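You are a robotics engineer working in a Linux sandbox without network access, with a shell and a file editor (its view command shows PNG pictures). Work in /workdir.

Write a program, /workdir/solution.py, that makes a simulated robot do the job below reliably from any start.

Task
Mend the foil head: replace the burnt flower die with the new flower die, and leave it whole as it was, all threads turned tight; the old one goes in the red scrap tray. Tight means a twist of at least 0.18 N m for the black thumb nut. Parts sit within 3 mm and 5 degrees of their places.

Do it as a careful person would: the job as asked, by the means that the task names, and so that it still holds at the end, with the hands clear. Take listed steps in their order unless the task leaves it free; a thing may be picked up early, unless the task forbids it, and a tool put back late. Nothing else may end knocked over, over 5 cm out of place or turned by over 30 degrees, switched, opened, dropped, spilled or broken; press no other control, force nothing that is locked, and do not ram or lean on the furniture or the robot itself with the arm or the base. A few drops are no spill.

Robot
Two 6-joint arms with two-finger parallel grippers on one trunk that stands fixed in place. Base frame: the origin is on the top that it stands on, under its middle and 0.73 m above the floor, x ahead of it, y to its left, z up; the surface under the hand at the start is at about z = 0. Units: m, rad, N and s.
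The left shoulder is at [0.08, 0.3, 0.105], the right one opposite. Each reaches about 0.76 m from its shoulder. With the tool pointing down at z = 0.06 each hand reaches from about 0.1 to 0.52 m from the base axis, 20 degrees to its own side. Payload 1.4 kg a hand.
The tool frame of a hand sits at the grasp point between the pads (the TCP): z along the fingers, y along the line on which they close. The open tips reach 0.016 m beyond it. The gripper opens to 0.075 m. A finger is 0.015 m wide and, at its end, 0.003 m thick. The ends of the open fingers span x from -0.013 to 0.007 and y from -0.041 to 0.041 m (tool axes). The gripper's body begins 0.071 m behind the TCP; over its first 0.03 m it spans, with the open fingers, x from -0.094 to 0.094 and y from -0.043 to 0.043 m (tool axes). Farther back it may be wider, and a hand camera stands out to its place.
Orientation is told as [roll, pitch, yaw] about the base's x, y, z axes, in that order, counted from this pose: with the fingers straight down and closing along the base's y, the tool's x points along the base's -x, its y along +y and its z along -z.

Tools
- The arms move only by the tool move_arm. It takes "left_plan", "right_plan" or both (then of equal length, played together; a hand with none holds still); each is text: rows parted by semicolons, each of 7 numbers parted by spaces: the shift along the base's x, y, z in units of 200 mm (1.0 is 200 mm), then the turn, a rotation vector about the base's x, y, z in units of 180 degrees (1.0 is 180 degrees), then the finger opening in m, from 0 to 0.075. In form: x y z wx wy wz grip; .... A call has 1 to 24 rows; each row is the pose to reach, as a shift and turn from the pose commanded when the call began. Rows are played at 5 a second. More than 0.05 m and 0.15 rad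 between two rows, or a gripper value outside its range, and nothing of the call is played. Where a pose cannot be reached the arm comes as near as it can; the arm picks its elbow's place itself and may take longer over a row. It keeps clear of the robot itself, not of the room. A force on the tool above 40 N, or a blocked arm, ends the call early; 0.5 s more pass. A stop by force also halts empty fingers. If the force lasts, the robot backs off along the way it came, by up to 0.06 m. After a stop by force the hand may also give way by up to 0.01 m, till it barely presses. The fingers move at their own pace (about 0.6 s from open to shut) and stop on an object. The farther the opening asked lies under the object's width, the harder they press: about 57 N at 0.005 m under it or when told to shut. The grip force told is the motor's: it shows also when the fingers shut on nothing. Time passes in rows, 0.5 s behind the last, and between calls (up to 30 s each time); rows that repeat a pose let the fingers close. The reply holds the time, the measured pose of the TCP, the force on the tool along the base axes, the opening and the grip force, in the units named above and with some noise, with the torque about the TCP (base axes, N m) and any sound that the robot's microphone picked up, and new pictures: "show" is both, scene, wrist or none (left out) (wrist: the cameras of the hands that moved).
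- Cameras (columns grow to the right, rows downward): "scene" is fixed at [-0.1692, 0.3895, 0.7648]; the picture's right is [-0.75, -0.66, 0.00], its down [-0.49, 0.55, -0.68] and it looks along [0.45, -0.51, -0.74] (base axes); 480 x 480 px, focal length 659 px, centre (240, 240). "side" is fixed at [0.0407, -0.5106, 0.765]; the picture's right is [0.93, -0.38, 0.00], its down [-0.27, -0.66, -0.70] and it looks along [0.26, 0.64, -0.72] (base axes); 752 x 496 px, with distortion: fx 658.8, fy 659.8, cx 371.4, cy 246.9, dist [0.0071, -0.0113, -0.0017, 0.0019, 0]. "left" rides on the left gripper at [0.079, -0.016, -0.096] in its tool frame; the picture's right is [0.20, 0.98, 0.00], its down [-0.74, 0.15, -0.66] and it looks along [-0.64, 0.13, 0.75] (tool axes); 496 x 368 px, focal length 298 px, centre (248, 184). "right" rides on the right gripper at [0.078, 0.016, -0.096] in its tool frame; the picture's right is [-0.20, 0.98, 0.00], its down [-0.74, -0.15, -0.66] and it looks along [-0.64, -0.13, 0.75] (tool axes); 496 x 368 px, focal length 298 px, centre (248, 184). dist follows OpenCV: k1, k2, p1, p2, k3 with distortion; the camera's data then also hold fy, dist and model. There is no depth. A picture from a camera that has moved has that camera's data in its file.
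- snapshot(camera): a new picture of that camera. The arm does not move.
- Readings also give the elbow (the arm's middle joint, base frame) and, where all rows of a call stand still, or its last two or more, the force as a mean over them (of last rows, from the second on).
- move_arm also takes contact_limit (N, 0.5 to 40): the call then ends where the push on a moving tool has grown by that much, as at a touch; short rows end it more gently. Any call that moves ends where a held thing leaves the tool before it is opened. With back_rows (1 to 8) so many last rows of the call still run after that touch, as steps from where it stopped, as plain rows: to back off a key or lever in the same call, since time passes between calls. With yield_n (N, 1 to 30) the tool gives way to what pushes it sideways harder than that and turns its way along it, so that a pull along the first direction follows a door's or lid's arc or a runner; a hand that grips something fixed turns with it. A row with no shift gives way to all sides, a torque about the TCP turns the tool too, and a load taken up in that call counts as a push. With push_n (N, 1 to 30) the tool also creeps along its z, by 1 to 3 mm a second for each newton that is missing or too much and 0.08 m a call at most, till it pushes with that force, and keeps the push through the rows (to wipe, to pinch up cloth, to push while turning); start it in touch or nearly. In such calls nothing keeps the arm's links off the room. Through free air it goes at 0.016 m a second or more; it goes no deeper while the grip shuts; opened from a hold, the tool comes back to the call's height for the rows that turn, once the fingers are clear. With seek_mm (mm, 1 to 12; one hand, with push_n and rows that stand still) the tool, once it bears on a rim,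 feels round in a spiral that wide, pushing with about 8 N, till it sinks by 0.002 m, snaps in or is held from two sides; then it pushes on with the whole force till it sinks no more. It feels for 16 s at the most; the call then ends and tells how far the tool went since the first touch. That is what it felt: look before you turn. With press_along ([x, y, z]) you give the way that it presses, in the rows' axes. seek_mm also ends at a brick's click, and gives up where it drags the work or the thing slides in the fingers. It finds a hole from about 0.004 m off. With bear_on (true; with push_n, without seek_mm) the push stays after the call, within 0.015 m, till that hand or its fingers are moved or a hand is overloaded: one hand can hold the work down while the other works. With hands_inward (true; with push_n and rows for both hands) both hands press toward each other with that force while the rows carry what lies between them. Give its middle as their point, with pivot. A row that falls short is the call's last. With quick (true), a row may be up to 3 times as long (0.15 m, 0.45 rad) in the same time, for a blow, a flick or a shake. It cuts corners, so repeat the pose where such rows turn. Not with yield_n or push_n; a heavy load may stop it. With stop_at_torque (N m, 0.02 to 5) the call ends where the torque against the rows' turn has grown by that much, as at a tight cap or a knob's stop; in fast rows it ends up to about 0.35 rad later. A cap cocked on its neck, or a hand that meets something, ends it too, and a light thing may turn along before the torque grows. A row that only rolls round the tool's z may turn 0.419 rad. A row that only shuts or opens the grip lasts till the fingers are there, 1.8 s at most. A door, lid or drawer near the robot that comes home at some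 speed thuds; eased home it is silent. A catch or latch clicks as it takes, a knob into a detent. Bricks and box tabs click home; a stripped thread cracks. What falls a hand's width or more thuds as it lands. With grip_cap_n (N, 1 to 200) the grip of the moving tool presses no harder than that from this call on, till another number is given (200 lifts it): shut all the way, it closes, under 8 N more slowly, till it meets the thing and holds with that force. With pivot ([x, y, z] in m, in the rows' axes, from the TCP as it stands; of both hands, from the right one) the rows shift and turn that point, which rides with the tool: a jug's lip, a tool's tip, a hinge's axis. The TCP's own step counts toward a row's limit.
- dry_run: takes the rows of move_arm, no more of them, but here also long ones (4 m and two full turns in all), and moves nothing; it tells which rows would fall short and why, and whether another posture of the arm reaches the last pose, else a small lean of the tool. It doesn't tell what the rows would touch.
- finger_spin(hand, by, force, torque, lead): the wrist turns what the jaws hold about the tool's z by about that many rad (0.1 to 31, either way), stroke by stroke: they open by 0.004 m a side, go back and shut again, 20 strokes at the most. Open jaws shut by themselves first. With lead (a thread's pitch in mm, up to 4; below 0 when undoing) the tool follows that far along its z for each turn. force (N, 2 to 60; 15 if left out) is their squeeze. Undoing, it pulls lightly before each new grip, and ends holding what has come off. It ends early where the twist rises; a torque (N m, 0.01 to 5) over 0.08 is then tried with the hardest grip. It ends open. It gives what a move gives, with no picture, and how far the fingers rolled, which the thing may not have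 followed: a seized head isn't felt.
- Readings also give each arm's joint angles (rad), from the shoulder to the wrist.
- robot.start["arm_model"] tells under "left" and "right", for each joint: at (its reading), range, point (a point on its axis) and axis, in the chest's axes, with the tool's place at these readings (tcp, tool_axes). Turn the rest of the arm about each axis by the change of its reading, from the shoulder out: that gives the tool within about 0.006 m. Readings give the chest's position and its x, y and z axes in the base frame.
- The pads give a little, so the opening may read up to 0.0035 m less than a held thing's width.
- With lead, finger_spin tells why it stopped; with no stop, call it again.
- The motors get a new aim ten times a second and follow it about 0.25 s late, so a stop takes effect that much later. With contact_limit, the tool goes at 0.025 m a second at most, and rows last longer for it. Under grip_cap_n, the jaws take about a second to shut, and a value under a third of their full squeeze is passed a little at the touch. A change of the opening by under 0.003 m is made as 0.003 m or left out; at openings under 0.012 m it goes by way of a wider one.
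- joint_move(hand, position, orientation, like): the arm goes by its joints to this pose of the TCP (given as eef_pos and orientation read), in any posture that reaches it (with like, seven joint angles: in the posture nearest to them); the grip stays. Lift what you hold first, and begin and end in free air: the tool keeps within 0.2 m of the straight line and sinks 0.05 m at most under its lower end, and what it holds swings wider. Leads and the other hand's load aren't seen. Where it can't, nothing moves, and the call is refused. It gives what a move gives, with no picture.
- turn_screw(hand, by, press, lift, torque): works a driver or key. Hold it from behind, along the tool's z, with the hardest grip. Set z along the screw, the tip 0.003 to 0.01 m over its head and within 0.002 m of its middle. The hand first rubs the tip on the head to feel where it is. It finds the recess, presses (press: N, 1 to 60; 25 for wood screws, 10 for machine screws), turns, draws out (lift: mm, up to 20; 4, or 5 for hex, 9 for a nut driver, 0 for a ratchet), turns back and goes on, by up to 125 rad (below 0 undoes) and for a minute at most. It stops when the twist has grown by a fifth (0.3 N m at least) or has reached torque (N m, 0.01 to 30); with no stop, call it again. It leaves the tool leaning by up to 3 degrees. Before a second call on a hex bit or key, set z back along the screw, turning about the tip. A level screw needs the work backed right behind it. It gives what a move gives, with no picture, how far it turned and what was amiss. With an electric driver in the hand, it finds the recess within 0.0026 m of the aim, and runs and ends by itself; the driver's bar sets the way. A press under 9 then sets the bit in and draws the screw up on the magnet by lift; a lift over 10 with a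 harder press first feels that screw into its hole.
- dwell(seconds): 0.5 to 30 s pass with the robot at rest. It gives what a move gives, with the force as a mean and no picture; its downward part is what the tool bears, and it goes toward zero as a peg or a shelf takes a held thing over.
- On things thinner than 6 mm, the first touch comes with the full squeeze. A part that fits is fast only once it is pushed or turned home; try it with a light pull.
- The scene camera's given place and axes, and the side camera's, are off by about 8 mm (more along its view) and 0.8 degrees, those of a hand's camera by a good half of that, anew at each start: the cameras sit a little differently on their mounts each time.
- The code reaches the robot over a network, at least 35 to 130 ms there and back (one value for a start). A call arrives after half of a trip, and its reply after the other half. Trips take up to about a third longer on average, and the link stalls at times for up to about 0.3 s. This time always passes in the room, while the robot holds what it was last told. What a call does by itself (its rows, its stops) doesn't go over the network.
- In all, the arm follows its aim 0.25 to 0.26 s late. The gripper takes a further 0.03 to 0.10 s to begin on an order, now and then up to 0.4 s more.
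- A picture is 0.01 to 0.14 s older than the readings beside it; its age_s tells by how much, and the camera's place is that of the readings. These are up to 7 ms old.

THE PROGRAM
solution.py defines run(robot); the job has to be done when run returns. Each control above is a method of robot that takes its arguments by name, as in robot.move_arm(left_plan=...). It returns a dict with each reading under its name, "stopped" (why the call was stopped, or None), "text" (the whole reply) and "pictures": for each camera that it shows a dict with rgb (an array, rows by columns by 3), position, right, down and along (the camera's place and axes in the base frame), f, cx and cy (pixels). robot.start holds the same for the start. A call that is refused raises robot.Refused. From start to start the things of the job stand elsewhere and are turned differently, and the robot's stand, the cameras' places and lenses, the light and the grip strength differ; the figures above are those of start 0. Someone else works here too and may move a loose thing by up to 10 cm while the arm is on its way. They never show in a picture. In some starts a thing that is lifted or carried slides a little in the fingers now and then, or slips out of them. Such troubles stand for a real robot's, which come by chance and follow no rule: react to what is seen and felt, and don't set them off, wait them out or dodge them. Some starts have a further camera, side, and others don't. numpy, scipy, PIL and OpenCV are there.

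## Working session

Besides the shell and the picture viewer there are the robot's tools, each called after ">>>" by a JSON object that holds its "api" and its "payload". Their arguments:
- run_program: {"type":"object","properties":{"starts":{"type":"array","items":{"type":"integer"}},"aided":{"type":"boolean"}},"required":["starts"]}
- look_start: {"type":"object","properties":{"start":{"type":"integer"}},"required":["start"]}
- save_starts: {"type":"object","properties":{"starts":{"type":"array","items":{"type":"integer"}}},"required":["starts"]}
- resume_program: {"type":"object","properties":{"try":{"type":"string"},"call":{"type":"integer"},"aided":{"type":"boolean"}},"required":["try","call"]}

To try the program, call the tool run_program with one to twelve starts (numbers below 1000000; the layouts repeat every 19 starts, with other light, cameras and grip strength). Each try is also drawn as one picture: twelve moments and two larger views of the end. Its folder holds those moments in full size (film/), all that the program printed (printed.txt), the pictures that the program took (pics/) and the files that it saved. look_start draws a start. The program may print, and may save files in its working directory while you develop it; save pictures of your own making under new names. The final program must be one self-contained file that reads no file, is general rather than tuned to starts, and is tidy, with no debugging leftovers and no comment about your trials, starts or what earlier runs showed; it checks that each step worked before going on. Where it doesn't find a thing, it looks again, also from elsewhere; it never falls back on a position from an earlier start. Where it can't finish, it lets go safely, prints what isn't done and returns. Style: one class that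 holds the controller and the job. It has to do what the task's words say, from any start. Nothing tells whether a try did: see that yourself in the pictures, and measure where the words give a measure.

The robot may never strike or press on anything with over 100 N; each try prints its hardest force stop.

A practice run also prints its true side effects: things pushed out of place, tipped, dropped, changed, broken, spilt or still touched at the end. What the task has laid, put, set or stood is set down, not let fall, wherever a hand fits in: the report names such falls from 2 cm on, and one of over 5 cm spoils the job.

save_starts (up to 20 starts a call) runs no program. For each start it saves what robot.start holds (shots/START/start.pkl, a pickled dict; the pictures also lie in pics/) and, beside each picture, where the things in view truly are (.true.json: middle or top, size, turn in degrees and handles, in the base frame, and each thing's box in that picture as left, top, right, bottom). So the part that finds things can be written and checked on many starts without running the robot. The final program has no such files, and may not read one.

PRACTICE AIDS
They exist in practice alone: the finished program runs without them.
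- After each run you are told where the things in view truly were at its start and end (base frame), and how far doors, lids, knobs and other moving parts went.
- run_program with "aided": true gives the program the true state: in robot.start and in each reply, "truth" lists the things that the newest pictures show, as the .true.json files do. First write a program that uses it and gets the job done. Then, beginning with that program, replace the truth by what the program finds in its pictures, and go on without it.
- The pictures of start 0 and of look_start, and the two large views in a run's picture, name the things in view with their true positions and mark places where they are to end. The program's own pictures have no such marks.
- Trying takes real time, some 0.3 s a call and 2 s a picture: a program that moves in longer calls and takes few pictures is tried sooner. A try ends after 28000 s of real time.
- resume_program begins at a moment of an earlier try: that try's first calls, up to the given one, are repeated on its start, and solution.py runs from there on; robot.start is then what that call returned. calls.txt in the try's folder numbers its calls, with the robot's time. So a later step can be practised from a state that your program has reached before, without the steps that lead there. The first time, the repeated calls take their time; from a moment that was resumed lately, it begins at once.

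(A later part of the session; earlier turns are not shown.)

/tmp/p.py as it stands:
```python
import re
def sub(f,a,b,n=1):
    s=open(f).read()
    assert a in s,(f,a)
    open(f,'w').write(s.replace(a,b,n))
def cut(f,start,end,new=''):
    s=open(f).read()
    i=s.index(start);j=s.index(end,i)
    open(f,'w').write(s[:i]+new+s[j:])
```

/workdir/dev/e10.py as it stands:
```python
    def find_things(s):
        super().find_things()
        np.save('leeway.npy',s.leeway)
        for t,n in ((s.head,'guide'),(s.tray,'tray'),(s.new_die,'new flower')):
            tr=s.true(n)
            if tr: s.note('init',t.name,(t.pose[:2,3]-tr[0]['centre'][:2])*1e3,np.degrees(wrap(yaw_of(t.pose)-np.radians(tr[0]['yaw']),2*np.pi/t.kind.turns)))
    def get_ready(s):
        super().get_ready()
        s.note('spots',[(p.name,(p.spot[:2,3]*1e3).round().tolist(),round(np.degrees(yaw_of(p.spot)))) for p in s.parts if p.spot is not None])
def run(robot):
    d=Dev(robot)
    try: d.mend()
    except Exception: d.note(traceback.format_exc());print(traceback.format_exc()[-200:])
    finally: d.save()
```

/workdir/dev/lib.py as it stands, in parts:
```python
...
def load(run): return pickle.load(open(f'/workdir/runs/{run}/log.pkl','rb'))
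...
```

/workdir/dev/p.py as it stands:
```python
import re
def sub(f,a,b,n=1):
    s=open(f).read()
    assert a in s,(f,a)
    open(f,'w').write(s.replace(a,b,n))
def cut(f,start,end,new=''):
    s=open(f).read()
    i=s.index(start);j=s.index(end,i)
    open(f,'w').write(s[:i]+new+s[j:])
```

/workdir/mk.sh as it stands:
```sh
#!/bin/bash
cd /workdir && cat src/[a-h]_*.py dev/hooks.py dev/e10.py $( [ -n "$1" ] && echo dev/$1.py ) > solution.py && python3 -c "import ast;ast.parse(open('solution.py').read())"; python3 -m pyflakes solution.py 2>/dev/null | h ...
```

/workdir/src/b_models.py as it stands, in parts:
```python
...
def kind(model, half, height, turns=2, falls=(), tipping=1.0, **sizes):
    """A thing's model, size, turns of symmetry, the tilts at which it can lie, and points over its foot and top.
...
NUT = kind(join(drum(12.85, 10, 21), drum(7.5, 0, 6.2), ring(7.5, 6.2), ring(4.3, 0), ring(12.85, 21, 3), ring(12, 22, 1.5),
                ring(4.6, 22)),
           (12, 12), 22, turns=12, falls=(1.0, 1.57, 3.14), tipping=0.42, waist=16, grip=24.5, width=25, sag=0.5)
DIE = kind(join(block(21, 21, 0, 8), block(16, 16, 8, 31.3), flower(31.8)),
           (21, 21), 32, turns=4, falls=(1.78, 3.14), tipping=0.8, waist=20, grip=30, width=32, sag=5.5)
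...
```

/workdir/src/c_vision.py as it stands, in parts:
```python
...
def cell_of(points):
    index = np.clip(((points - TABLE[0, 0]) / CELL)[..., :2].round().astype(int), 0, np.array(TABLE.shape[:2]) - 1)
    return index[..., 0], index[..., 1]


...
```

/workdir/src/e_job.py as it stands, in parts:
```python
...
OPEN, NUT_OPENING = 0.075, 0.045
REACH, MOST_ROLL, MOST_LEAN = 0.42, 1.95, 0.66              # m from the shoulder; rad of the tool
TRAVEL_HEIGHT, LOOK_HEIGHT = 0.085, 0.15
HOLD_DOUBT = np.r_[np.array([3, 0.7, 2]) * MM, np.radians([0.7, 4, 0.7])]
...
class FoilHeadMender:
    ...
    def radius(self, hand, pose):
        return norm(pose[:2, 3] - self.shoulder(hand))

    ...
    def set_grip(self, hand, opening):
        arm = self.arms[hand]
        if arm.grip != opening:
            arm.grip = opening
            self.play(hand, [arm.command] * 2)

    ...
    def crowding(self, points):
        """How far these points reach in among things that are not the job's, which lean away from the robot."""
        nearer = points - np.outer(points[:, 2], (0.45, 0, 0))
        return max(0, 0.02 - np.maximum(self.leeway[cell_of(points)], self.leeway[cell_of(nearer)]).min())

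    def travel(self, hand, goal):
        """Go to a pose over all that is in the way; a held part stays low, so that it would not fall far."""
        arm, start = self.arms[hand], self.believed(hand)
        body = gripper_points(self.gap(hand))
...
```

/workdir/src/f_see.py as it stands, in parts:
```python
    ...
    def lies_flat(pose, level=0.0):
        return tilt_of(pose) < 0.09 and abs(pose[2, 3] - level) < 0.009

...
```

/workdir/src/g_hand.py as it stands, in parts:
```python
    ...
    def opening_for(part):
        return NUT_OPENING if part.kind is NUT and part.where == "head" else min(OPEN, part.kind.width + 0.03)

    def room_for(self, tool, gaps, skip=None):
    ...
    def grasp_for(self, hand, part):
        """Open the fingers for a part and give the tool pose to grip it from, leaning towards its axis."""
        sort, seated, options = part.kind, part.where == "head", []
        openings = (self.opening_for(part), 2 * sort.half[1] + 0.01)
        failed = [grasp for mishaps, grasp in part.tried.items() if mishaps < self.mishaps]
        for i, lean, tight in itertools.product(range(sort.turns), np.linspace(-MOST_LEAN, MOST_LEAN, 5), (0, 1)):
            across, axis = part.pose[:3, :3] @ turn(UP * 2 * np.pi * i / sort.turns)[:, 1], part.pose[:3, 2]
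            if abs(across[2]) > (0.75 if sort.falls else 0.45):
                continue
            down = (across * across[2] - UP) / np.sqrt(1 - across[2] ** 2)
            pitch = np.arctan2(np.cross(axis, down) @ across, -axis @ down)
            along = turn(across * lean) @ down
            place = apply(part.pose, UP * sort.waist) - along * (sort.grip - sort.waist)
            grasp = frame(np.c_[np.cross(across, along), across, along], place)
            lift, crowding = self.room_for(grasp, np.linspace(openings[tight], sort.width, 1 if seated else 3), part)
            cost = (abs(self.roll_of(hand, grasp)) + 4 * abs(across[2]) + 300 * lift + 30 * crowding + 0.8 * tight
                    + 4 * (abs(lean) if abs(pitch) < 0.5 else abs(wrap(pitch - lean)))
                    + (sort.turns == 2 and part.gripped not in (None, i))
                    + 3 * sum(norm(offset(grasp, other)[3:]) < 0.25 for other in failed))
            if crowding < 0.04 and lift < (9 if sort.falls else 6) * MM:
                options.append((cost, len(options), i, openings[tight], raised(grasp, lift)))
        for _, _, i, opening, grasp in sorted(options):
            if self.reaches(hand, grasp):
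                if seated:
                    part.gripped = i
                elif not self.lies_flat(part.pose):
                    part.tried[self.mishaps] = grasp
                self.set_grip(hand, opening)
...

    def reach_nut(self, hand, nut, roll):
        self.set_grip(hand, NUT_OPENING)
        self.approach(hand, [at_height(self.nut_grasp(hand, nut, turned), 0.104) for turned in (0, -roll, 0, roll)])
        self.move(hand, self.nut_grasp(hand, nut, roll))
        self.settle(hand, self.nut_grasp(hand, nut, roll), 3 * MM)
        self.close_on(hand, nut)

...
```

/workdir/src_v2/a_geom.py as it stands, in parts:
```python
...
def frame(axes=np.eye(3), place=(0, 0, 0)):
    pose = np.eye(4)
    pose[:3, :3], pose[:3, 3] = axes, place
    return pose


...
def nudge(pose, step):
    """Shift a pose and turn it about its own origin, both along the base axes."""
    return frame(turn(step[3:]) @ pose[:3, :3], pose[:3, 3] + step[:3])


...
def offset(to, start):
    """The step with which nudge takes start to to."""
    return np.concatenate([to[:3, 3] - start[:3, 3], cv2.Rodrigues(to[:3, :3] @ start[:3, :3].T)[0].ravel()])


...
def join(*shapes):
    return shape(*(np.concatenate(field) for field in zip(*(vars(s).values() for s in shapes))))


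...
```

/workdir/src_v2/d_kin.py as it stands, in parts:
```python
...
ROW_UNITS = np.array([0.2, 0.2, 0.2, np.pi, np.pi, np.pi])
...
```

```bash
cd /workdir; grep -l "in the way of the" runs/0{15,16,17,18,19,20,21,22,23,24,36}_*/{notes,printed}.txt 2>/dev/null | xargs grep -c "in the way of the"; cd src; cat > /tmp/p3.py <<'EOF'
exec(open('/workdir/dev/p.py').read())
sub('e_job.py','''        """How far these points reach in among things that are not the job's, which lean away from the robot."""
        nearer = points - np.outer(points[:, 2], (0.45, 0, 0))
        return max(0, 0.02 - np.maximum(self.leeway[cell_of(points)], self.leeway[cell_of(nearer)]).min())
''','''        """How far these points reach in among things that are not the job's, which lean away from the robot.

        What stands tall between the shoulders is the robot itself, of which it keeps clear on its own."""
        nearer = points - np.outer(points[:, 2], (0.45, 0, 0))
        leeway = np.maximum(self.leeway[cell_of(points)], self.leeway[cell_of(nearer)])
        return 0.02 - leeway[(points[:, 0] > 0.115) | (points[:, 2] < 0.04)].min(initial=0.02)
''')
sub('g_hand.py','''        failed = [grasp for mishaps, grasp in part.tried.items() if mishaps < self.mishaps]
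        for i, lean, tight in itertools.product(range(sort.turns), np.linspace(-MOST_LEAN, MOST_LEAN, 5), (0, 1)):
''','''        shifts = (0, 0.009, -0.009) if sort is DIE and self.lies_flat(part.pose) else (0,)
        failed = [grasp for mishaps, grasp in part.tried.items() if mishaps < self.mishaps]
        for i, lean, tight, shift in itertools.product(range(sort.turns), LEANS, (0, 1), shifts):
''')
sub('g_hand.py','''            grasp = frame(np.c_[np.cross(across, along), across, along], place)
''','''            grasp = frame(np.c_[np.cross(across, along), across, along], place) @ frame(place=(shift, 0, 0))
''')
sub('g_hand.py','''                    + (sort.turns == 2 and part.gripped not in (None, i))
''','''                    + (sort.turns == 2 and part.gripped not in (None, i))
                    + 20 * abs(shift) + 40 * max(0, 0.17 - self.radius(hand, grasp), 0.13 - norm(grasp[:2, 3]))
''')
sub('e_job.py','''TRAVEL_HEIGHT, LOOK_HEIGHT''','''LEANS = np.linspace(-MOST_LEAN, MOST_LEAN, 5)
TRAVEL_HEIGHT, LOOK_HEIGHT''')
sub('g_hand.py','''    def reach_nut(self, hand, nut, roll):
        self.set_grip(hand, NUT_OPENING)
''','''    def reach_nut(self, hand, nut, roll):
        self.set_grip(hand, self.opening_for(nut))
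''')
sub('g_hand.py','''        return NUT_OPENING if part.kind is NUT and part.where == "head" else min(OPEN, part.kind.width + 0.03)
''','''        return min(OPEN, part.kind.width + 0.03)
''')
EOF
python3 /tmp/p3.py; grep -n "opening_for\|NUT_OPENING" *.py
```

```text
runs/020_start35/notes.txt:4
runs/023_start61/printed.txt:6
runs/023_start65/printed.txt:1
runs/036_start75/notes.txt:1
runs/036_start80/notes.txt:1
runs/036_start75/printed.txt:1
runs/036_start80/printed.txt:1
e_job.py:3:OPEN, NUT_OPENING = 0.075, 0.045
g_hand.py:4:    def opening_for(part):
g_hand.py:15:        openings = (self.opening_for(part), 2 * sort.half[1] + 0.01)
g_hand.py:162:            options.append((abs(self.roll_of(hand, tool)) + np.dot(self.room_for(tool, self.opening_for(arm.held)), (100, 30)), i, tool))
g_hand.py:176:            cramped = np.sum([self.room_for(raised(tool, 3 * MM), self.opening_for(arm.held)) for tool in tools])
g_hand.py:411:        self.set_grip(hand, self.opening_for(nut))
g_hand.py:418:        self.set_grip(hand, NUT_OPENING)
g_hand.py:454:                    self.set_grip(hand, NUT_OPENING)
g_hand.py:465:        self.set_grip(hand, NUT_OPENING)
```

```bash
cd /workdir; ./mk.sh e12; python3 -c "print([ (s,s%19) for s in range(87,140) if s%19 in (8,2,17,4,15)])"
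```

```text
[(91, 15), (93, 17), (97, 2), (99, 4), (103, 8), (110, 15), (112, 17), (116, 2), (118, 4), (122, 8), (129, 15), (131, 17), (135, 2), (137, 4)]
```

>>> {"api": "run_program", "payload": {"starts": [84,103,122,80,99,93,97,91]}}

```text
start 84: the program ran to its end; ended at 1605 s after 645 calls; force stops 0; side effects: none; picture: runs/038_start84/film.png
truly, at the start (base frame, m): new flower die middle [0.07, -0.148, 0.016], turned -111.0 degrees; black die frame middle [0.26, -0.08, 0.029], turned -90.0 degrees; silver foil guide middle [0.26, -0.08, 0.04], turned -90.0 degrees; black thumb nut middle [0.26, -0.016, 0.055], turned -90.0 degrees; black thumb nut middle [0.26, -0.144, 0.055], turned -90.0 degrees; burnt flower die middle [0.26, -0.08, 0.032], turned -90.0 degrees; scrap top [0.243, 0.107, 0.004], turned -95.0 degrees; red scrap tray middle [0.243, 0.107, 0.015], turned -95.0 degrees; foil head leaflet middle [0.515, 0.001, 0.133], turned -85.0 degrees; white mouth seal middle [0.3, -0.645, 0.006], turned 90.0 degrees; orange shoulder ring middle [0.205, -0.665, 0.007], turned 90.0 degrees
truly, at the end (base frame, m): new flower die middle [0.26, -0.08, 0.032], turned -90.0 degrees; black die frame middle [0.26, -0.081, 0.029], turned -90.0 degrees; silver foil guide middle [0.26, -0.081, 0.04], turned -90.0 degrees; black thumb nut middle [0.26, -0.016, 0.055], turned -18.0 degrees; black thumb nut middle [0.26, -0.144, 0.055], turned -25.0 degrees; burnt flower die middle [0.244, 0.107, 0.02], turned -4.0 degrees; scrap top [0.243, 0.107, 0.004], turned -95.0 degrees; red scrap tray middle [0.243, 0.107, 0.015], turned -95.0 degrees; foil head leaflet middle [0.515, 0.001, 0.133], turned -85.0 degrees; silvered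 glass liner middle [0.315, -0.74, 0.078], turned 90.0 degrees
Done

start 103: the program ran to its end; ended at 1541 s after 616 calls; force stops 0; side effects: none; picture: runs/038_start103/film.png
truly, at the start (base frame, m): new flower die middle [0.07, -0.148, 0.016], turned -111.0 degrees; black die frame middle [0.26, -0.08, 0.029], turned -90.0 degrees; silver foil guide middle [0.26, -0.08, 0.04], turned -90.0 degrees; black thumb nut middle [0.26, -0.016, 0.055], turned -90.0 degrees; black thumb nut middle [0.26, -0.144, 0.055], turned -90.0 degrees; burnt flower die middle [0.26, -0.08, 0.032], turned -90.0 degrees; scrap top [0.243, 0.107, 0.004], turned -95.0 degrees; red scrap tray middle [0.243, 0.107, 0.015], turned -95.0 degrees; foil head leaflet middle [0.515, 0.001, 0.133], turned -85.0 degrees; white mouth seal middle [0.3, -0.645, 0.006], turned 90.0 degrees; orange shoulder ring middle [0.205, -0.665, 0.007], turned 90.0 degrees
truly, at the end (base frame, m): new flower die middle [0.26, -0.08, 0.032], turned -90.0 degrees; black die frame middle [0.26, -0.08, 0.029], turned -90.0 degrees; silver foil guide middle [0.26, -0.08, 0.04], turned -90.0 degrees; black thumb nut middle [0.26, -0.016, 0.055], turned -13.0 degrees; black thumb nut middle [0.26, -0.144, 0.055], turned 9.0 degrees; burnt flower die middle [0.246, 0.108, 0.02], turned -5.0 degrees; scrap top [0.243, 0.107, 0.004], turned -95.0 degrees; red scrap tray middle [0.243, 0.107, 0.015], turned -95.0 degrees; white mouth seal middle [0.3, -0.645, 0.006], turned 90.0 degrees; orange shoulder ring middle [0.205, -0.665, 0.007], turned 90.0 degrees; foil head leaflet middle [0.515, 0.001, 0.133], turned -85.0 degrees; silvered glass liner middle [0.315, -0.74, 0.078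], turned 90.0 degrees
 first thumb nut slipped out of the fingers. Done

start 122: the program ran to its end; ended at 1464 s after 607 calls; force stops 0; side effects: none; picture: runs/038_start122/film.png
truly, at the start (base frame, m): new flower die middle [0.07, -0.148, 0.016], turned -111.0 degrees; black die frame middle [0.26, -0.08, 0.029], turned -90.0 degrees; silver foil guide middle [0.26, -0.08, 0.04], turned -90.0 degrees; black thumb nut middle [0.26, -0.016, 0.055], turned -90.0 degrees; black thumb nut middle [0.26, -0.144, 0.055], turned -90.0 degrees; burnt flower die middle [0.26, -0.08, 0.032], turned -90.0 degrees; scrap top [0.243, 0.107, 0.004], turned -95.0 degrees; red scrap tray middle [0.243, 0.107, 0.015], turned -95.0 degrees; foil head leaflet middle [0.515, 0.001, 0.133], turned -85.0 degrees; white mouth seal middle [0.3, -0.645, 0.006], turned 90.0 degrees; orange shoulder ring middle [0.205, -0.665, 0.007], turned 90.0 degrees
truly, at the end (base frame, m): new flower die middle [0.26, -0.08, 0.032], turned -90.0 degrees; black die frame middle [0.26, -0.081, 0.029], turned -90.0 degrees; silver foil guide middle [0.26, -0.081, 0.04], turned -90.0 degrees; black thumb nut middle [0.26, -0.016, 0.055], turned -33.0 degrees; black thumb nut middle [0.26, -0.144, 0.055], turned -21.0 degrees; burnt flower die middle [0.243, 0.11, 0.02], turned -6.0 degrees; scrap top [0.243, 0.107, 0.004], turned -95.0 degrees; red scrap tray middle [0.243, 0.107, 0.015], turned -95.0 degrees; white mouth seal middle [0.3, -0.645, 0.006], turned 90.0 degrees; orange shoulder ring middle [0.205, -0.665, 0.007], turned 90.0 degrees; foil head leaflet middle [0.515, 0.001, 0.133], turned -85.0 degrees; silvered glass liner middle [0.315, -0.74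, 0.078], turned 90.0 degrees
Done

start 80: the program ran to its end; ended at 1471 s after 582 calls; force stops 0; side effects: none; picture: runs/038_start80/film.png
truly, at the start (base frame, m): new flower die middle [0.121, -0.015, 0.016], turned -20.0 degrees; black die frame middle [0.31, 0.22, 0.029], turned -90.0 degrees; silver foil guide middle [0.31, 0.22, 0.04], turned -90.0 degrees; black thumb nut middle [0.31, 0.284, 0.055], turned -90.0 degrees; black thumb nut middle [0.31, 0.156, 0.055], turned -90.0 degrees; burnt flower die middle [0.31, 0.22, 0.032], turned -90.0 degrees; scrap top [0.222, 0.396, 0.004], turned -114.0 degrees; white mouth seal middle [0.35, -0.345, 0.006], turned 90.0 degrees; silvered glass liner middle [0.365, -0.44, 0.078], turned 90.0 degrees; foil head leaflet middle [0.534, 0.117, 0.133], turned -95.0 degrees; red scrap tray middle [0.222, 0.396, 0.015], turned -114.0 degrees
truly, at the end (base frame, m): new flower die middle [0.31, 0.22, 0.032], turned 90.0 degrees; black die frame middle [0.31, 0.221, 0.029], turned -90.0 degrees; silver foil guide middle [0.31, 0.221, 0.04], turned -90.0 degrees; black thumb nut middle [0.31, 0.284, 0.055], turned -36.0 degrees; black thumb nut middle [0.31, 0.156, 0.055], turned -40.0 degrees; burnt flower die middle [0.222, 0.398, 0.02], turned -24.0 degrees; scrap top [0.222, 0.396, 0.004], turned -114.0 degrees; orange shoulder ring middle [0.255, -0.365, 0.007], turned 90.0 degrees; red scrap tray middle [0.222, 0.396, 0.015], turned -114.0 degrees; white mouth seal middle [0.35, -0.345, 0.006], turned 90.0 degrees; silvered glass liner middle [0.365, -0.44, 0.078], turned 90.0 degrees; black liner cushion middle [0.255, -0.455, 0.01], turned 90.0 degrees; flask foot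 middle [0.3, -0.57, 0.016], turned -90.0 degrees; foil head leaflet middle [0.534, 0.117, 0.133], turned -95.0 degrees
 foil guide slipped out of the fingers. Done

start 99: the program ran to its end; ended at 1507 s after 598 calls; force stops 0; side effects: none; picture: runs/038_start99/film.png
truly, at the start (base frame, m): new flower die middle [0.121, -0.015, 0.016], turned -20.0 degrees; black die frame middle [0.31, 0.22, 0.029], turned -90.0 degrees; silver foil guide middle [0.31, 0.22, 0.04], turned -90.0 degrees; black thumb nut middle [0.31, 0.284, 0.055], turned -90.0 degrees; black thumb nut middle [0.31, 0.156, 0.055], turned -90.0 degrees; burnt flower die middle [0.31, 0.22, 0.032], turned -90.0 degrees; scrap top [0.222, 0.396, 0.004], turned -114.0 degrees; white mouth seal middle [0.35, -0.345, 0.006], turned 90.0 degrees; silvered glass liner middle [0.365, -0.44, 0.078], turned 90.0 degrees; orange shoulder ring middle [0.255, -0.365, 0.007], turned 90.0 degrees; foil head leaflet middle [0.534, 0.117, 0.133], turned -95.0 degrees; red scrap tray middle [0.222, 0.396, 0.015], turned -114.0 degrees
truly, at the end (base frame, m): new flower die middle [0.31, 0.22, 0.032], turned 0.0 degrees; black die frame middle [0.31, 0.22, 0.029], turned -90.0 degrees; silver foil guide middle [0.31, 0.22, 0.04], turned -90.0 degrees; black thumb nut middle [0.31, 0.284, 0.055], turned -12.0 degrees; black thumb nut middle [0.31, 0.156, 0.055], turned -21.0 degrees; burnt flower die middle [0.217, 0.393, 0.02], turned -115.0 degrees; scrap top [0.222, 0.396, 0.004], turned -114.0 degrees; orange shoulder ring middle [0.255, -0.365, 0.007], turned 90.0 degrees; red scrap tray middle [0.222, 0.396, 0.015], turned -114.0 degrees; white mouth seal middle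 [0.35, -0.345, 0.006], turned 90.0 degrees; silvered glass liner middle [0.365, -0.44, 0.078], turned 90.0 degrees; black liner cushion middle [0.255, -0.455, 0.01], turned 90.0 degrees; flask foot middle [0.3, -0.57, 0.016], turned -90.0 degrees; foil head leaflet middle [0.534, 0.117, 0.133], turned -95.0 degrees
 new die is not where it was. Done

start 93: the program ran to its end; ended at 1532 s after 608 calls; force stops 0; side effects: none; picture: runs/038_start93/film.png
truly, at the start (base frame, m): new flower die middle [0.198, -0.213, 0.016], turned -85.0 degrees; black die frame middle [0.26, -0.03, 0.029], turned -90.0 degrees; silver foil guide middle [0.26, -0.03, 0.04], turned -90.0 degrees; black thumb nut middle [0.26, 0.034, 0.055], turned -90.0 degrees; black thumb nut middle [0.26, -0.094, 0.055], turned -90.0 degrees; burnt flower die middle [0.26, -0.03, 0.032], turned -90.0 degrees; scrap top [0.269, 0.221, 0.004], turned -85.0 degrees; red scrap tray middle [0.269, 0.221, 0.015], turned -85.0 degrees; white mouth seal middle [0.3, -0.595, 0.006], turned 90.0 degrees; foil head leaflet middle [0.489, -0.03, 0.133], turned -105.0 degrees; orange shoulder ring middle [0.205, -0.615, 0.007], turned 90.0 degrees; silvered glass liner middle [0.315, -0.69, 0.078], turned 90.0 degrees
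truly, at the end (base frame, m): new flower die middle [0.26, -0.03, 0.032], turned 0.0 degrees; black die frame middle [0.26, -0.03, 0.029], turned -90.0 degrees; silver foil guide middle [0.26, -0.03, 0.04], turned -90.0 degrees; black thumb nut middle [0.26, 0.034, 0.055], turned -17.0 degrees; black thumb nut middle [0.26, -0.094, 0.055], turned -9.0 degrees; burnt flower die middle [0.267, 0.224, 0.02], turned 6.0 degrees; scrap top [0.269, 0.221, 0.004], turned -85.0 degrees; red scrap tray middle [0.269, 0.221, 0.015], turned -85.0 degrees; white mouth seal middle [0.3, -0.595, 0.006], turned 90.0 degrees; orange shoulder ring middle [0.205, -0.615, 0.007], turned 90.0 degrees; silvered glass liner middle [0.315, -0.69, 0.078], turned 90.0 degrees; foil head leaflet middle [0.518, -0.009, 0.133], turned -100.0 degrees; black liner cushion middle [0.205, -0.705, 0.01], turned 90.0 degrees
 first thumb nut slipped out of the fingers. Done

start 97: the program ran to its end; ended at 1569 s after 629 calls; force stops 0; side effects: none; picture: runs/038_start97/film.png
truly, at the start (base frame, m): new flower die middle [0.174, -0.173, 0.016], turned -73.0 degrees; black die frame middle [0.31, -0.08, 0.029], turned -90.0 degrees; silver foil guide middle [0.31, -0.08, 0.04], turned -90.0 degrees; black thumb nut middle [0.31, -0.016, 0.055], turned -90.0 degrees; black thumb nut middle [0.31, -0.144, 0.055], turned -90.0 degrees; burnt flower die middle [0.31, -0.08, 0.032], turned -90.0 degrees; scrap top [0.167, 0.102, 0.004], turned -86.0 degrees; foil head leaflet middle [0.545, -0.065, 0.133], turned -91.0 degrees; red scrap tray middle [0.167, 0.102, 0.015], turned -86.0 degrees; white mouth seal middle [0.35, -0.645, 0.006], turned 90.0 degrees
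truly, at the end (base frame, m): new flower die middle [0.31, -0.08, 0.032], turned -90.0 degrees; black die frame middle [0.31, -0.08, 0.029], turned -90.0 degrees; silver foil guide middle [0.31, -0.08, 0.04], turned -90.0 degrees; black thumb nut middle [0.31, -0.016, 0.055], turned -16.0 degrees; black thumb nut middle [0.31, -0.144, 0.055], turned -46.0 degrees; burnt flower die middle [0.165, 0.124, 0.02], turned 4.0 degrees; scrap top [0.167, 0.102, 0.004], turned -86.0 degrees; red scrap tray middle [0.167, 0.102, 0.015], turned -86.0 degrees; white mouth seal middle [0.35, -0.645, 0.006], turned 90.0 degrees; orange shoulder ring middle [0.255, -0.665, 0.007], turned 90.0 degrees; foil head leaflet middle [0.548, -0.065, 0.133], turned -90.0 degrees; silvered glass liner middle [0.365, -0.74, 0.078], turned 90.0 degrees
Done

start 91: the program ran to its end; ended at 598 s after 246 calls; force stops 0; side effects: none; picture: runs/038_start91/film.png
truly, at the start (base frame, m): new flower die middle [0.136, -0.128, 0.016], turned 165.0 degrees; black die frame middle [0.31, 0.02, 0.029], turned -90.0 degrees; silver foil guide middle [0.31, 0.02, 0.04], turned -90.0 degrees; black thumb nut middle [0.31, 0.084, 0.055], turned -90.0 degrees; black thumb nut middle [0.31, -0.044, 0.055], turned -90.0 degrees; burnt flower die middle [0.31, 0.02, 0.032], turned -90.0 degrees; scrap top [0.176, 0.199, 0.004], turned -99.0 degrees; red scrap tray middle [0.176, 0.199, 0.015], turned -99.0 degrees; white mouth seal middle [0.35, -0.545, 0.006], turned 90.0 degrees; foil head leaflet middle [0.5, -0.001, 0.133], turned -90.0 degrees; orange shoulder ring middle [0.255, -0.565, 0.007], turned 90.0 degrees; black liner cushion middle [0.255, -0.655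, 0.01], turned 90.0 degrees
truly, at the end (base frame, m): new flower die middle [0.136, -0.128, 0.016], turned 165.0 degrees; black die frame middle [0.31, 0.02, 0.029], turned -90.0 degrees; silver foil guide middle [0.31, 0.02, 0.04], turned -90.0 degrees; black thumb nut middle [0.399, 0.306, 0.011], turned 5.0 degrees; black thumb nut middle [0.297, -0.148, 0.011], turned -76.0 degrees; burnt flower die middle [0.31, 0.02, 0.032], turned -90.0 degrees; scrap top [0.176, 0.199, 0.004], turned -99.0 degrees; red scrap tray middle [0.176, 0.199, 0.015], turned -99.0 degrees; orange shoulder ring middle [0.255, -0.565, 0.007], turned 90.0 degrees; foil head leaflet middle [0.499, -0.23, 0.133], turned -74.0 degrees; white mouth seal middle [0.35, -0.545, 0.006], turned 90.0 degrees; silvered glass liner middle [0.365, -0.64, 0.078], turned 90.0 degrees; black liner cushion middle [0.255, -0.655, 0.01], turned 90.0 degrees
 left hand did not get to where it was sent.  left hand did not get to where it was sent.  left hand did not get to where it was sent.  left hand did not get to where it was sent.  left hand did not g
```

```bash
cd /workdir; grep -v "closed\|^[0-9]* head\|pull" runs/038_start91/notes.txt | sed -n 18,90p | cut -c1-220
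```

```text
29 first left 0.746 1226
29 first left 0.774 1053
29 first right 0.674 1272
29 found scrap tray [(None, np.float64(0.78), [182.0, 208.0, -14.0]), ('left', np.float64(0.58), [180.0, 210.0, 1.0]), ('left', np.float64(0.47), [153.0, 198.0, -0.0]), ('right', np.float64(0.46), [151.0, 202.0, -1.0])]
29 found new die [(None, np.float64(0.69), [128.0, -136.0, -4.0]), (None, np.float64(0.5), [136.0, -127.0, 2.0]), ('right', np.float64(0.85), [136.0, -127.0, 5.0])]
29 spots [('die frame', [200.0, 20.0], 92), ('foil guide', [310.0, 240.0], 92), ('first thumb nut', [300.0, -140.0], 92), ('second thumb nut', [390.0, 320.0], 92)]
31 travel right [309.5 -35.4 104.0] top 151 miss [-1.2 1.0 -2.5 -0.7 0.6 0.3]
33 travel right [309.5 -35.4 104.0] top 106 miss [0.8 2.1 2.0 0.5 -0.9 0.5]
35 travel right [309.5 -35.4 104.0] top 104 miss [-0.6 -0.0 -3.0 -0.6 0.6 -0.5]
37 travel right [309.5 -35.4 104.0] top 107 miss [1.2 1.1 1.7 0.8 -0.5 -0.5]
40 settle right [-0.6 -1.1 -0.8 -0.4 0.0 0.2]
120 hold first thumb nut 0.757 70 [-0.3 -0.2 1.2 0.0 0.0 -0.0] [-0.9 -0.2 24.3]
121 travel right [299.1 -140.4 37.2] top 99.3 miss [0.9 0.7 0.7 0.4 -0.7 0.2]
122 hold first thumb nut 0.854 70 [0.1 -0.1 -0.0 -0.0 0.1 0.0] [-0.8 -0.2 24.2]
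123 travel right [299.1 -140.3 37.2] top 37.2 miss [1.6 0.5 0.7 0.5 -0.7 0.0]
124 down [0.5 0.6 2.4 0.3 -0.2 -0.0]
129 part first thumb nut 0.777 0.777 124 [-2.5 -0.8 0.2 0.5 0.0 1.1]
130 travel right [250.0 -330.0 150.0] top 150 miss [-0.2 0.3 0.6 0.6 -0.0 -0.2]
132 travel left [305.7 92.6 104.0] top 151 miss [-1.8 -0.1 -0.4 0.0 0.6 0.1]
134 travel left [305.7 92.6 104.0] top 104 miss [1.5 -1.3 2.1 -0.8 -0.4 0.7]
136 travel left [305.7 92.6 104.0] top 104 miss [-1.1 -0.1 -1.6 0.1 0.6 -0.2]
138 travel left [305.7 92.6 104.0] top 106 miss [0.6 -2.4 1.7 -0.5 -0.3 -0.4]
141 settle left [-1.2 1.7 -1.4 0.2 0.3 0.1]
221 hold second thumb nut 0.828 70 [-2.5 0.0 -0.6 -0.0 -0.2 -0.0] [-3.9 0.0 22.2]
223 travel left [386.9 318.1 35.3] top 99.9 miss [0.8 -0.3 -1.6 -0.6 -0.0 0.4]
224 hold second thumb nut 0.897 70 [0.1 0.1 -0.0 -0.0 0.1 -0.0] [-3.8 0.1 22.2]
225 travel left [387.0 318.0 35.3] top 36.9 miss [0.5 0.2 -1.2 -0.6 -0.1 0.1]
226 down [0.6 -0.3 -0.1 0.4 -0.1 -0.2]
231 part second thumb nut 0.838 0.838 125 [-1.8 -1.4 -0.5 -0.9 -0.1 2.1]
233   ! move_arm left None ['the left forearm leant on something, up to 6 N']
234   ! move_arm left None ['the left forearm leant on something, up to 7 N']
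234 travel left [307.6 28.6 105.0] top 105 miss [-18.6 -4.8 -1.3 -0.4 4.5 -5.2]
236   ! move_arm left None ['the left forearm leant on something, up to 6 N']
236 travel left [307.6 28.6 90.0] top 107 miss [-23.6 -3.6 -8.6 0.4 5.8 -4.5]
236 TROUBLE the left hand did not get to where it was sent
237   ! move_arm left None ['the left forearm leant on something, up to 5 N']
239   ! move_arm left None ['the left forearm leant on something, up to 6 N']
239 travel left [307.6 28.6 105.0] top 105 miss [-24.2 -3.9 -1.9 -0.1 5.6 -4.4]
239 TROUBLE the left hand did not get to where it was sent
240   ! move_arm left None ['the left forearm leant on something, up to 7 N']
240 travel left [307.6 28.6 105.0] top 107 miss [-24.2 -3.8 -2.0 -0.1 5.7 -4.4]
240 TROUBLE the left hand did not get to where it was sent
241   ! move_arm left None ['the left forearm leant on something, up to 6 N']
241 travel left [307.6 28.6 105.0] top 107 miss [-24.2 -3.8 -2.0 -0.1 5.7 -4.4]
241 TROUBLE the left hand did not get to where it was sent
242   ! move_arm left None ['the left forearm leant on something, up to 7 N']
242 travel left [307.6 28.6 105.0] top 107 miss [-24.2 -3.8 -2.0 -0.1 5.7 -4.4]
242 TROUBLE the left hand did not get to where it was sent
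243   ! move_arm left None ['the left forearm leant on something, up to 6 N']
243 travel left [307.6 28.6 105.0] top 107 miss [-24.2 -3.7 -2.0 -0.1 5.7 -4.4]
243 TROUBLE the left hand did not get to where it was sent
244   ! move_arm left None ['the left forearm leant on something, up to 6 N']
244 travel left [307.6 28.6 105.0] top 107 miss [-24.2 -3.7 -2.1 -0.1 5.8 -4.3]
244 TROUBLE the left hand did not get to where it was sent
245   ! move_arm left None ['the left forearm leant on something, up to 6 N']
246 travel left [250.0 330.0 150.0] top 150 miss [-1.4 0.9 -0.7 -0.5 -0.0 -0.6]
```

View /workdir/runs/038_start91/film.png

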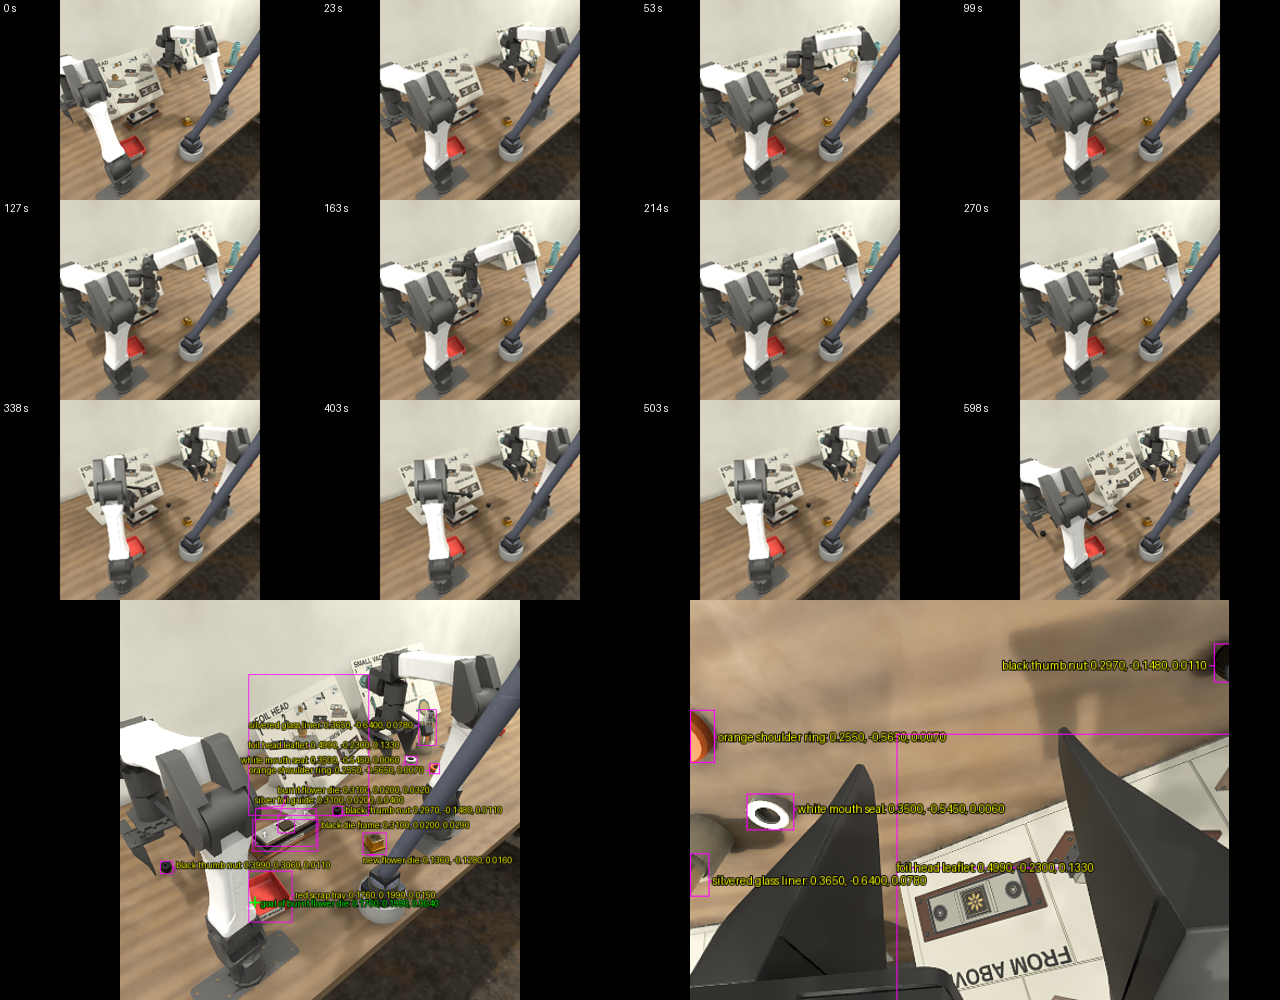

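```bash
cd /workdir; ls runs/038_start91 runs/038_start91/film | grep -v "^v[0-9]" | head -40; ls runs/038_start91/pics | tail -12; python3 - <<'EOF'
import pickle,numpy as np,re
log=pickle.load(open('runs/038_start91/log.pkl','rb'))
for n in range(219,247):
    c,k,o=log[n]
    if c=='move_arm':
        h='left' if 'left_plan' in k else 'right'
        print(n,int(o['t']),h,(np.array(o[h+'_eef_pos'])*1e3).round(0),o[h+'_orientation'],o[h+'_wrist_force'],o[h+'_finger_gap'],o[h+'_joint angles'],len(k[h+'_plan'].split(';')),o['stopped'])
    else: print(n,c)
EOF
```

```text
runs/038_start91:
calls.txt
film
film.png
leeway.npy
log.pkl
notes.txt
pics
printed.txt
solution.py
views.pkl

runs/038_start91/film:
00_0s.png
01_23s.png
02_53s.png
03_99s.png
04_127s.png
05_163s.png
06_214s.png
07_270s.png
08_338s.png
09_403s.png
10_503s.png
11_598s.png
167_left.json
167_left.png
169_left.json
169_left.png
259_left.json
259_left.png
262_left.json
262_left.png
270_left.json
270_left.png
274_left.json
274_left.png
219 551 left [312.  82.  87.] [0.026, 0.037, 0.712] [-1.2, 0.3, -0.1] 0.025 [0.572, 0.309, 0.0, 1.625, 1.244, 1.543, 1.283] 5 None
220 552 left [315.  81. 100.] [0.019, 0.035, 0.712] [1.9, -1.3, 0.7] 0.025 [0.571, 0.307, 0.0, 1.576, 1.285, 1.543, 1.283] 4 None
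221 snapshot
222 558 left [397. 306.  36.] [-0.002, 0.028, 0.555] [-2.3, -0.7, 0.3] 0.025 [-0.082, 0.461, 0.0, 1.614, 1.089, 1.557, 0.471] 24 None
223 559 left [396. 304.  37.] [-0.002, 0.03, 0.55] [-4.9, -0.2, -1.9] 0.025 [-0.079, 0.461, 0.0, 1.614, 1.093, 1.557, 0.471] 2 None
224 snapshot
225 560 left [396. 304.  36.] [-0.002, 0.03, 0.555] [-2.4, -0.5, -1.2] 0.025 [-0.079, 0.463, 0.0, 1.614, 1.091, 1.555, 0.475] 4 None
226 564 left [397. 304.  22.] [-0.006, 0.028, 0.553] [1.3, -0.3, 0.3] 0.025 [-0.079, 0.478, 0.0, 1.648, 1.038, 1.553, 0.475] 17 None
227 565 left [397. 303.  22.] [-0.004, 0.03, 0.553] [-1.7, -0.5, -1.6] 0.025 [-0.079, 0.478, 0.0, 1.648, 1.04, 1.553, 0.475] 1 None
228 566 left [397. 303.  22.] [-0.004, 0.028, 0.551] [0.5, 0.2, -0.5] 0.031 [-0.077, 0.478, 0.0, 1.648, 1.038, 1.555, 0.476] 2 None
229 567 left [397. 303.  22.] [-0.004, 0.03, 0.551] [-1.3, -0.3, -0.8] 0.0468 [-0.077, 0.478, 0.0, 1.648, 1.04, 1.553, 0.475] 2 None
230 569 left [400. 303.  70.] [-0.002, 0.031, 0.552] [4.0, 1.0, 0.4] 0.0468 [-0.075, 0.452, 0.0, 1.494, 1.223, 1.555, 0.476] 7 None
231 snapshot
232 571 left [400. 303.  70.] [-0.002, 0.031, 0.552] [3.4, 0.1, 0.3] 0.0749 [-0.075, 0.452, 0.0, 1.494, 1.223, 1.555, 0.476] 2 None
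233 576 left [330.  38. 102.] [0.032, -0.004, -1.394] [-4.8, 4.2, -2.6] 0.0749 [0.843, 0.541, 0.0, 1.225, 1.356, 1.595, -0.552] 24 None
234 577 left [331.  29. 105.] [0.051, 0.002, -1.449] [5.5, 2.3, -2.4] 0.0749 [0.866, 0.56, 0.0, 1.185, 1.368, 1.614, -0.583] 3 None
235 snapshot
236 579 left [332.  28.  97.] [0.065, -0.012, -1.468] [7.5, 0.4, 1.2] 0.0749 [0.869, 0.545, 0.0, 1.241, 1.309, 1.616, -0.599] 5 None
237 580 left [335.  28. 103.] [0.075, -0.012, -1.46] [-1.4, 3.7, -2.4] 0.0749 [0.867, 0.548, 0.0, 1.215, 1.328, 1.627, -0.595] 3 None
238 581 right [ 250. -335.  148.] [0.011, -0.052, -0.045] [2.0, -1.1, 0.5] 0.0749 [-0.171, -0.18, 0.0, 1.89, 1.379, 1.553, -0.126] 2 None
239 583 left [333.  28. 105.] [0.063, -0.003, -1.47] [5.8, 4.1, -4.6] 0.0749 [0.871, 0.557, 0.0, 1.19, 1.354, 1.621, -0.599] 5 None
240 585 left [333.  28. 105.] [0.064, -0.003, -1.469] [5.4, 2.5, -2.5] 0.0749 [0.871, 0.557, 0.0, 1.19, 1.354, 1.621, -0.6] 5 None
241 586 left [333.  28. 105.] [0.064, -0.003, -1.469] [7.9, 0.8, -1.8] 0.0749 [0.871, 0.557, 0.0, 1.192, 1.354, 1.621, -0.6] 5 None
242 588 left [333.  28. 105.] [0.064, -0.003, -1.469] [7.3, 0.4, -2.4] 0.0749 [0.871, 0.557, 0.0, 1.192, 1.354, 1.623, -0.6] 5 None
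243 589 left [333.  28. 105.] [0.064, -0.003, -1.469] [6.0, 2.8, -2.7] 0.0749 [0.871, 0.557, 0.0, 1.192, 1.354, 1.623, -0.6] 5 None
244 591 left [333.  28. 105.] [0.066, -0.003, -1.471] [6.5, 3.8, -2.7] 0.0749 [0.871, 0.557, 0.0, 1.192, 1.354, 1.623, -0.6] 5 None
245 596 left [271. 305. 148.] [-0.01, 0.0, -0.058] [-2.3, -1.2, -2.3] 0.0749 [-0.016, -0.063, 0.0, 1.798, 1.407, 1.56, -0.075] 24 None
246 598 left [265. 319. 148.] [-0.014, 0.017, 0.01] [0.6, -0.8, 0.4] 0.0749 [-0.086, -0.063, 0.0, 1.799, 1.426, 1.559, -0.075] 3 None
```

```bash
cd /workdir; cat > dev/e18.py <<'EOF'
def run(robot):
    import pickle
    log=pickle.load(open('/workdir/runs/038_start91/log.pkl','rb'))
    rows=[np.array(r.split(),float) for r in log[233][1]['left_plan'].split(';')]
    last=np.eye(4);n=0
    for a in range(0,24,4):
        T=[nudge(np.eye(4),r[:6]*ROW_UNITS) for r in rows[a:a+4]]
        plan=';'.join(' '.join('%.5f'%v for v in np.r_[offset(t,last)/ROW_UNITS,.075]) for t in T);last=T[-1]
        o=robot.move_arm(left_plan=plan)
        print(o['left_eef_pos'],[l for l in o['text'].split('\n') if 'leant' in l])
        for c in ('scene','side'):
            try: cv2.imwrite('s%d%s.png'%(n,c),robot.snapshot(camera=c)['pictures'][c]['rgb'][...,::-1])
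            except Exception as e: pass
        n+=1
EOF
./mk.sh e18; grep -n "" runs/038_start91/calls.txt | sed -n 228,238p | cut -c1-120
```

```text
228:228 566.6 s move_arm
229:229 567.8 s move_arm
230:230 569.7 s move_arm
231:231 569.8 s snapshot
232:232 571.1 s move_arm
233:233 576.6 s move_arm
234:234 577.7 s move_arm
235:235 577.8 s snapshot
236:236 579.4 s move_arm
237:237 580.6 s move_arm
238:238 581.7 s move_arm
```

```bash
cd /workdir; python3 - <<'EOF'
import pickle
log=pickle.load(open('/workdir/runs/038_start91/log.pkl','rb'))
s=open('dev/e18.py').read()
s=s.replace("    import pickle\n    log=pickle.load(open('/workdir/runs/038_start91/log.pkl','rb'))\n","").replace("log[233][1]['left_plan']",repr(log[233][1]['left_plan']))
open('dev/e18.py','w').write(s)
EOF
./mk.sh e18
```

```text
(no output)
```

>>> {"api": "resume_program", "payload": {"try": "038_start91", "call": 232}}

```text
start 91: the program ran to its end; ended at 580 s after 18 calls; force stops 0; side effects: dh leaflet is still touched; picture: runs/039_start91/film.png
truly, at the start (base frame, m): new flower die middle [0.136, -0.128, 0.016], turned 165.0 degrees; black die frame middle [0.31, 0.02, 0.029], turned -90.0 degrees; silver foil guide middle [0.31, 0.02, 0.04], turned -90.0 degrees; black thumb nut middle [0.31, 0.084, 0.055], turned -90.0 degrees; black thumb nut middle [0.31, -0.044, 0.055], turned -90.0 degrees; burnt flower die middle [0.31, 0.02, 0.032], turned -90.0 degrees; scrap top [0.176, 0.199, 0.004], turned -99.0 degrees; red scrap tray middle [0.176, 0.199, 0.015], turned -99.0 degrees; white mouth seal middle [0.35, -0.545, 0.006], turned 90.0 degrees; foil head leaflet middle [0.5, -0.001, 0.133], turned -90.0 degrees; orange shoulder ring middle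 [0.255, -0.565, 0.007], turned 90.0 degrees; black liner cushion middle [0.255, -0.655, 0.01], turned 90.0 degrees
truly, at the end (base frame, m): new flower die middle [0.136, -0.128, 0.016], turned 165.0 degrees; black die frame middle [0.31, 0.02, 0.029], turned -90.0 degrees; silver foil guide middle [0.31, 0.02, 0.04], turned -90.0 degrees; black thumb nut middle [0.399, 0.306, 0.011], turned 5.0 degrees; black thumb nut middle [0.297, -0.148, 0.011], turned -76.0 degrees; burnt flower die middle [0.31, 0.02, 0.032], turned -90.0 degrees; scrap top [0.176, 0.199, 0.004], turned -99.0 degrees; foil head leaflet middle [0.453, -0.237, 0.156], turned -75.0 degrees; red scrap tray middle [0.176, 0.199, 0.015], turned -99.0 degrees; orange shoulder ring middle [0.255, -0.565, 0.007], turned 90.0 degrees; white mouth seal middle [0.35, -0.545, 0.006], turned 90.0 degrees; silvered glass liner middle [0.365, -0.64, 0.078], turned 90.0 degrees; black liner cushion middle [0.255, -0.655, 0.01], turned 90.0 degrees
[0.3883, 0.2596, 0.082] []
[0.369, 0.2086, 0.0822] []
[0.353, 0.1564, 0.086] []
[0.3451, 0.1309, 0.0942] []
[0.3317, 0.0776, 0.0943] []
[0.3308, 0.0376, 0.1019] ['the left forearm leant on something, up to 6 N']
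```

```bash
cd /workdir/runs/039_start91; ls s*.png; python3 - <<'EOF'
import cv2,numpy as np
r=[cv2.resize(cv2.imread(f's{n}side.png'),(752*2//3*1,496*2//3)) for n in range(6)]
cv2.imwrite('/tmp/m.png',np.vstack([np.hstack(r[:3]),np.hstack(r[3:])]))
EOF
```

```text
s0scene.png
s0side.png
s1scene.png
s1side.png
s2scene.png
s2side.png
s3scene.png
s3side.png
s4scene.png
s4side.png
s5scene.png
s5side.png
```

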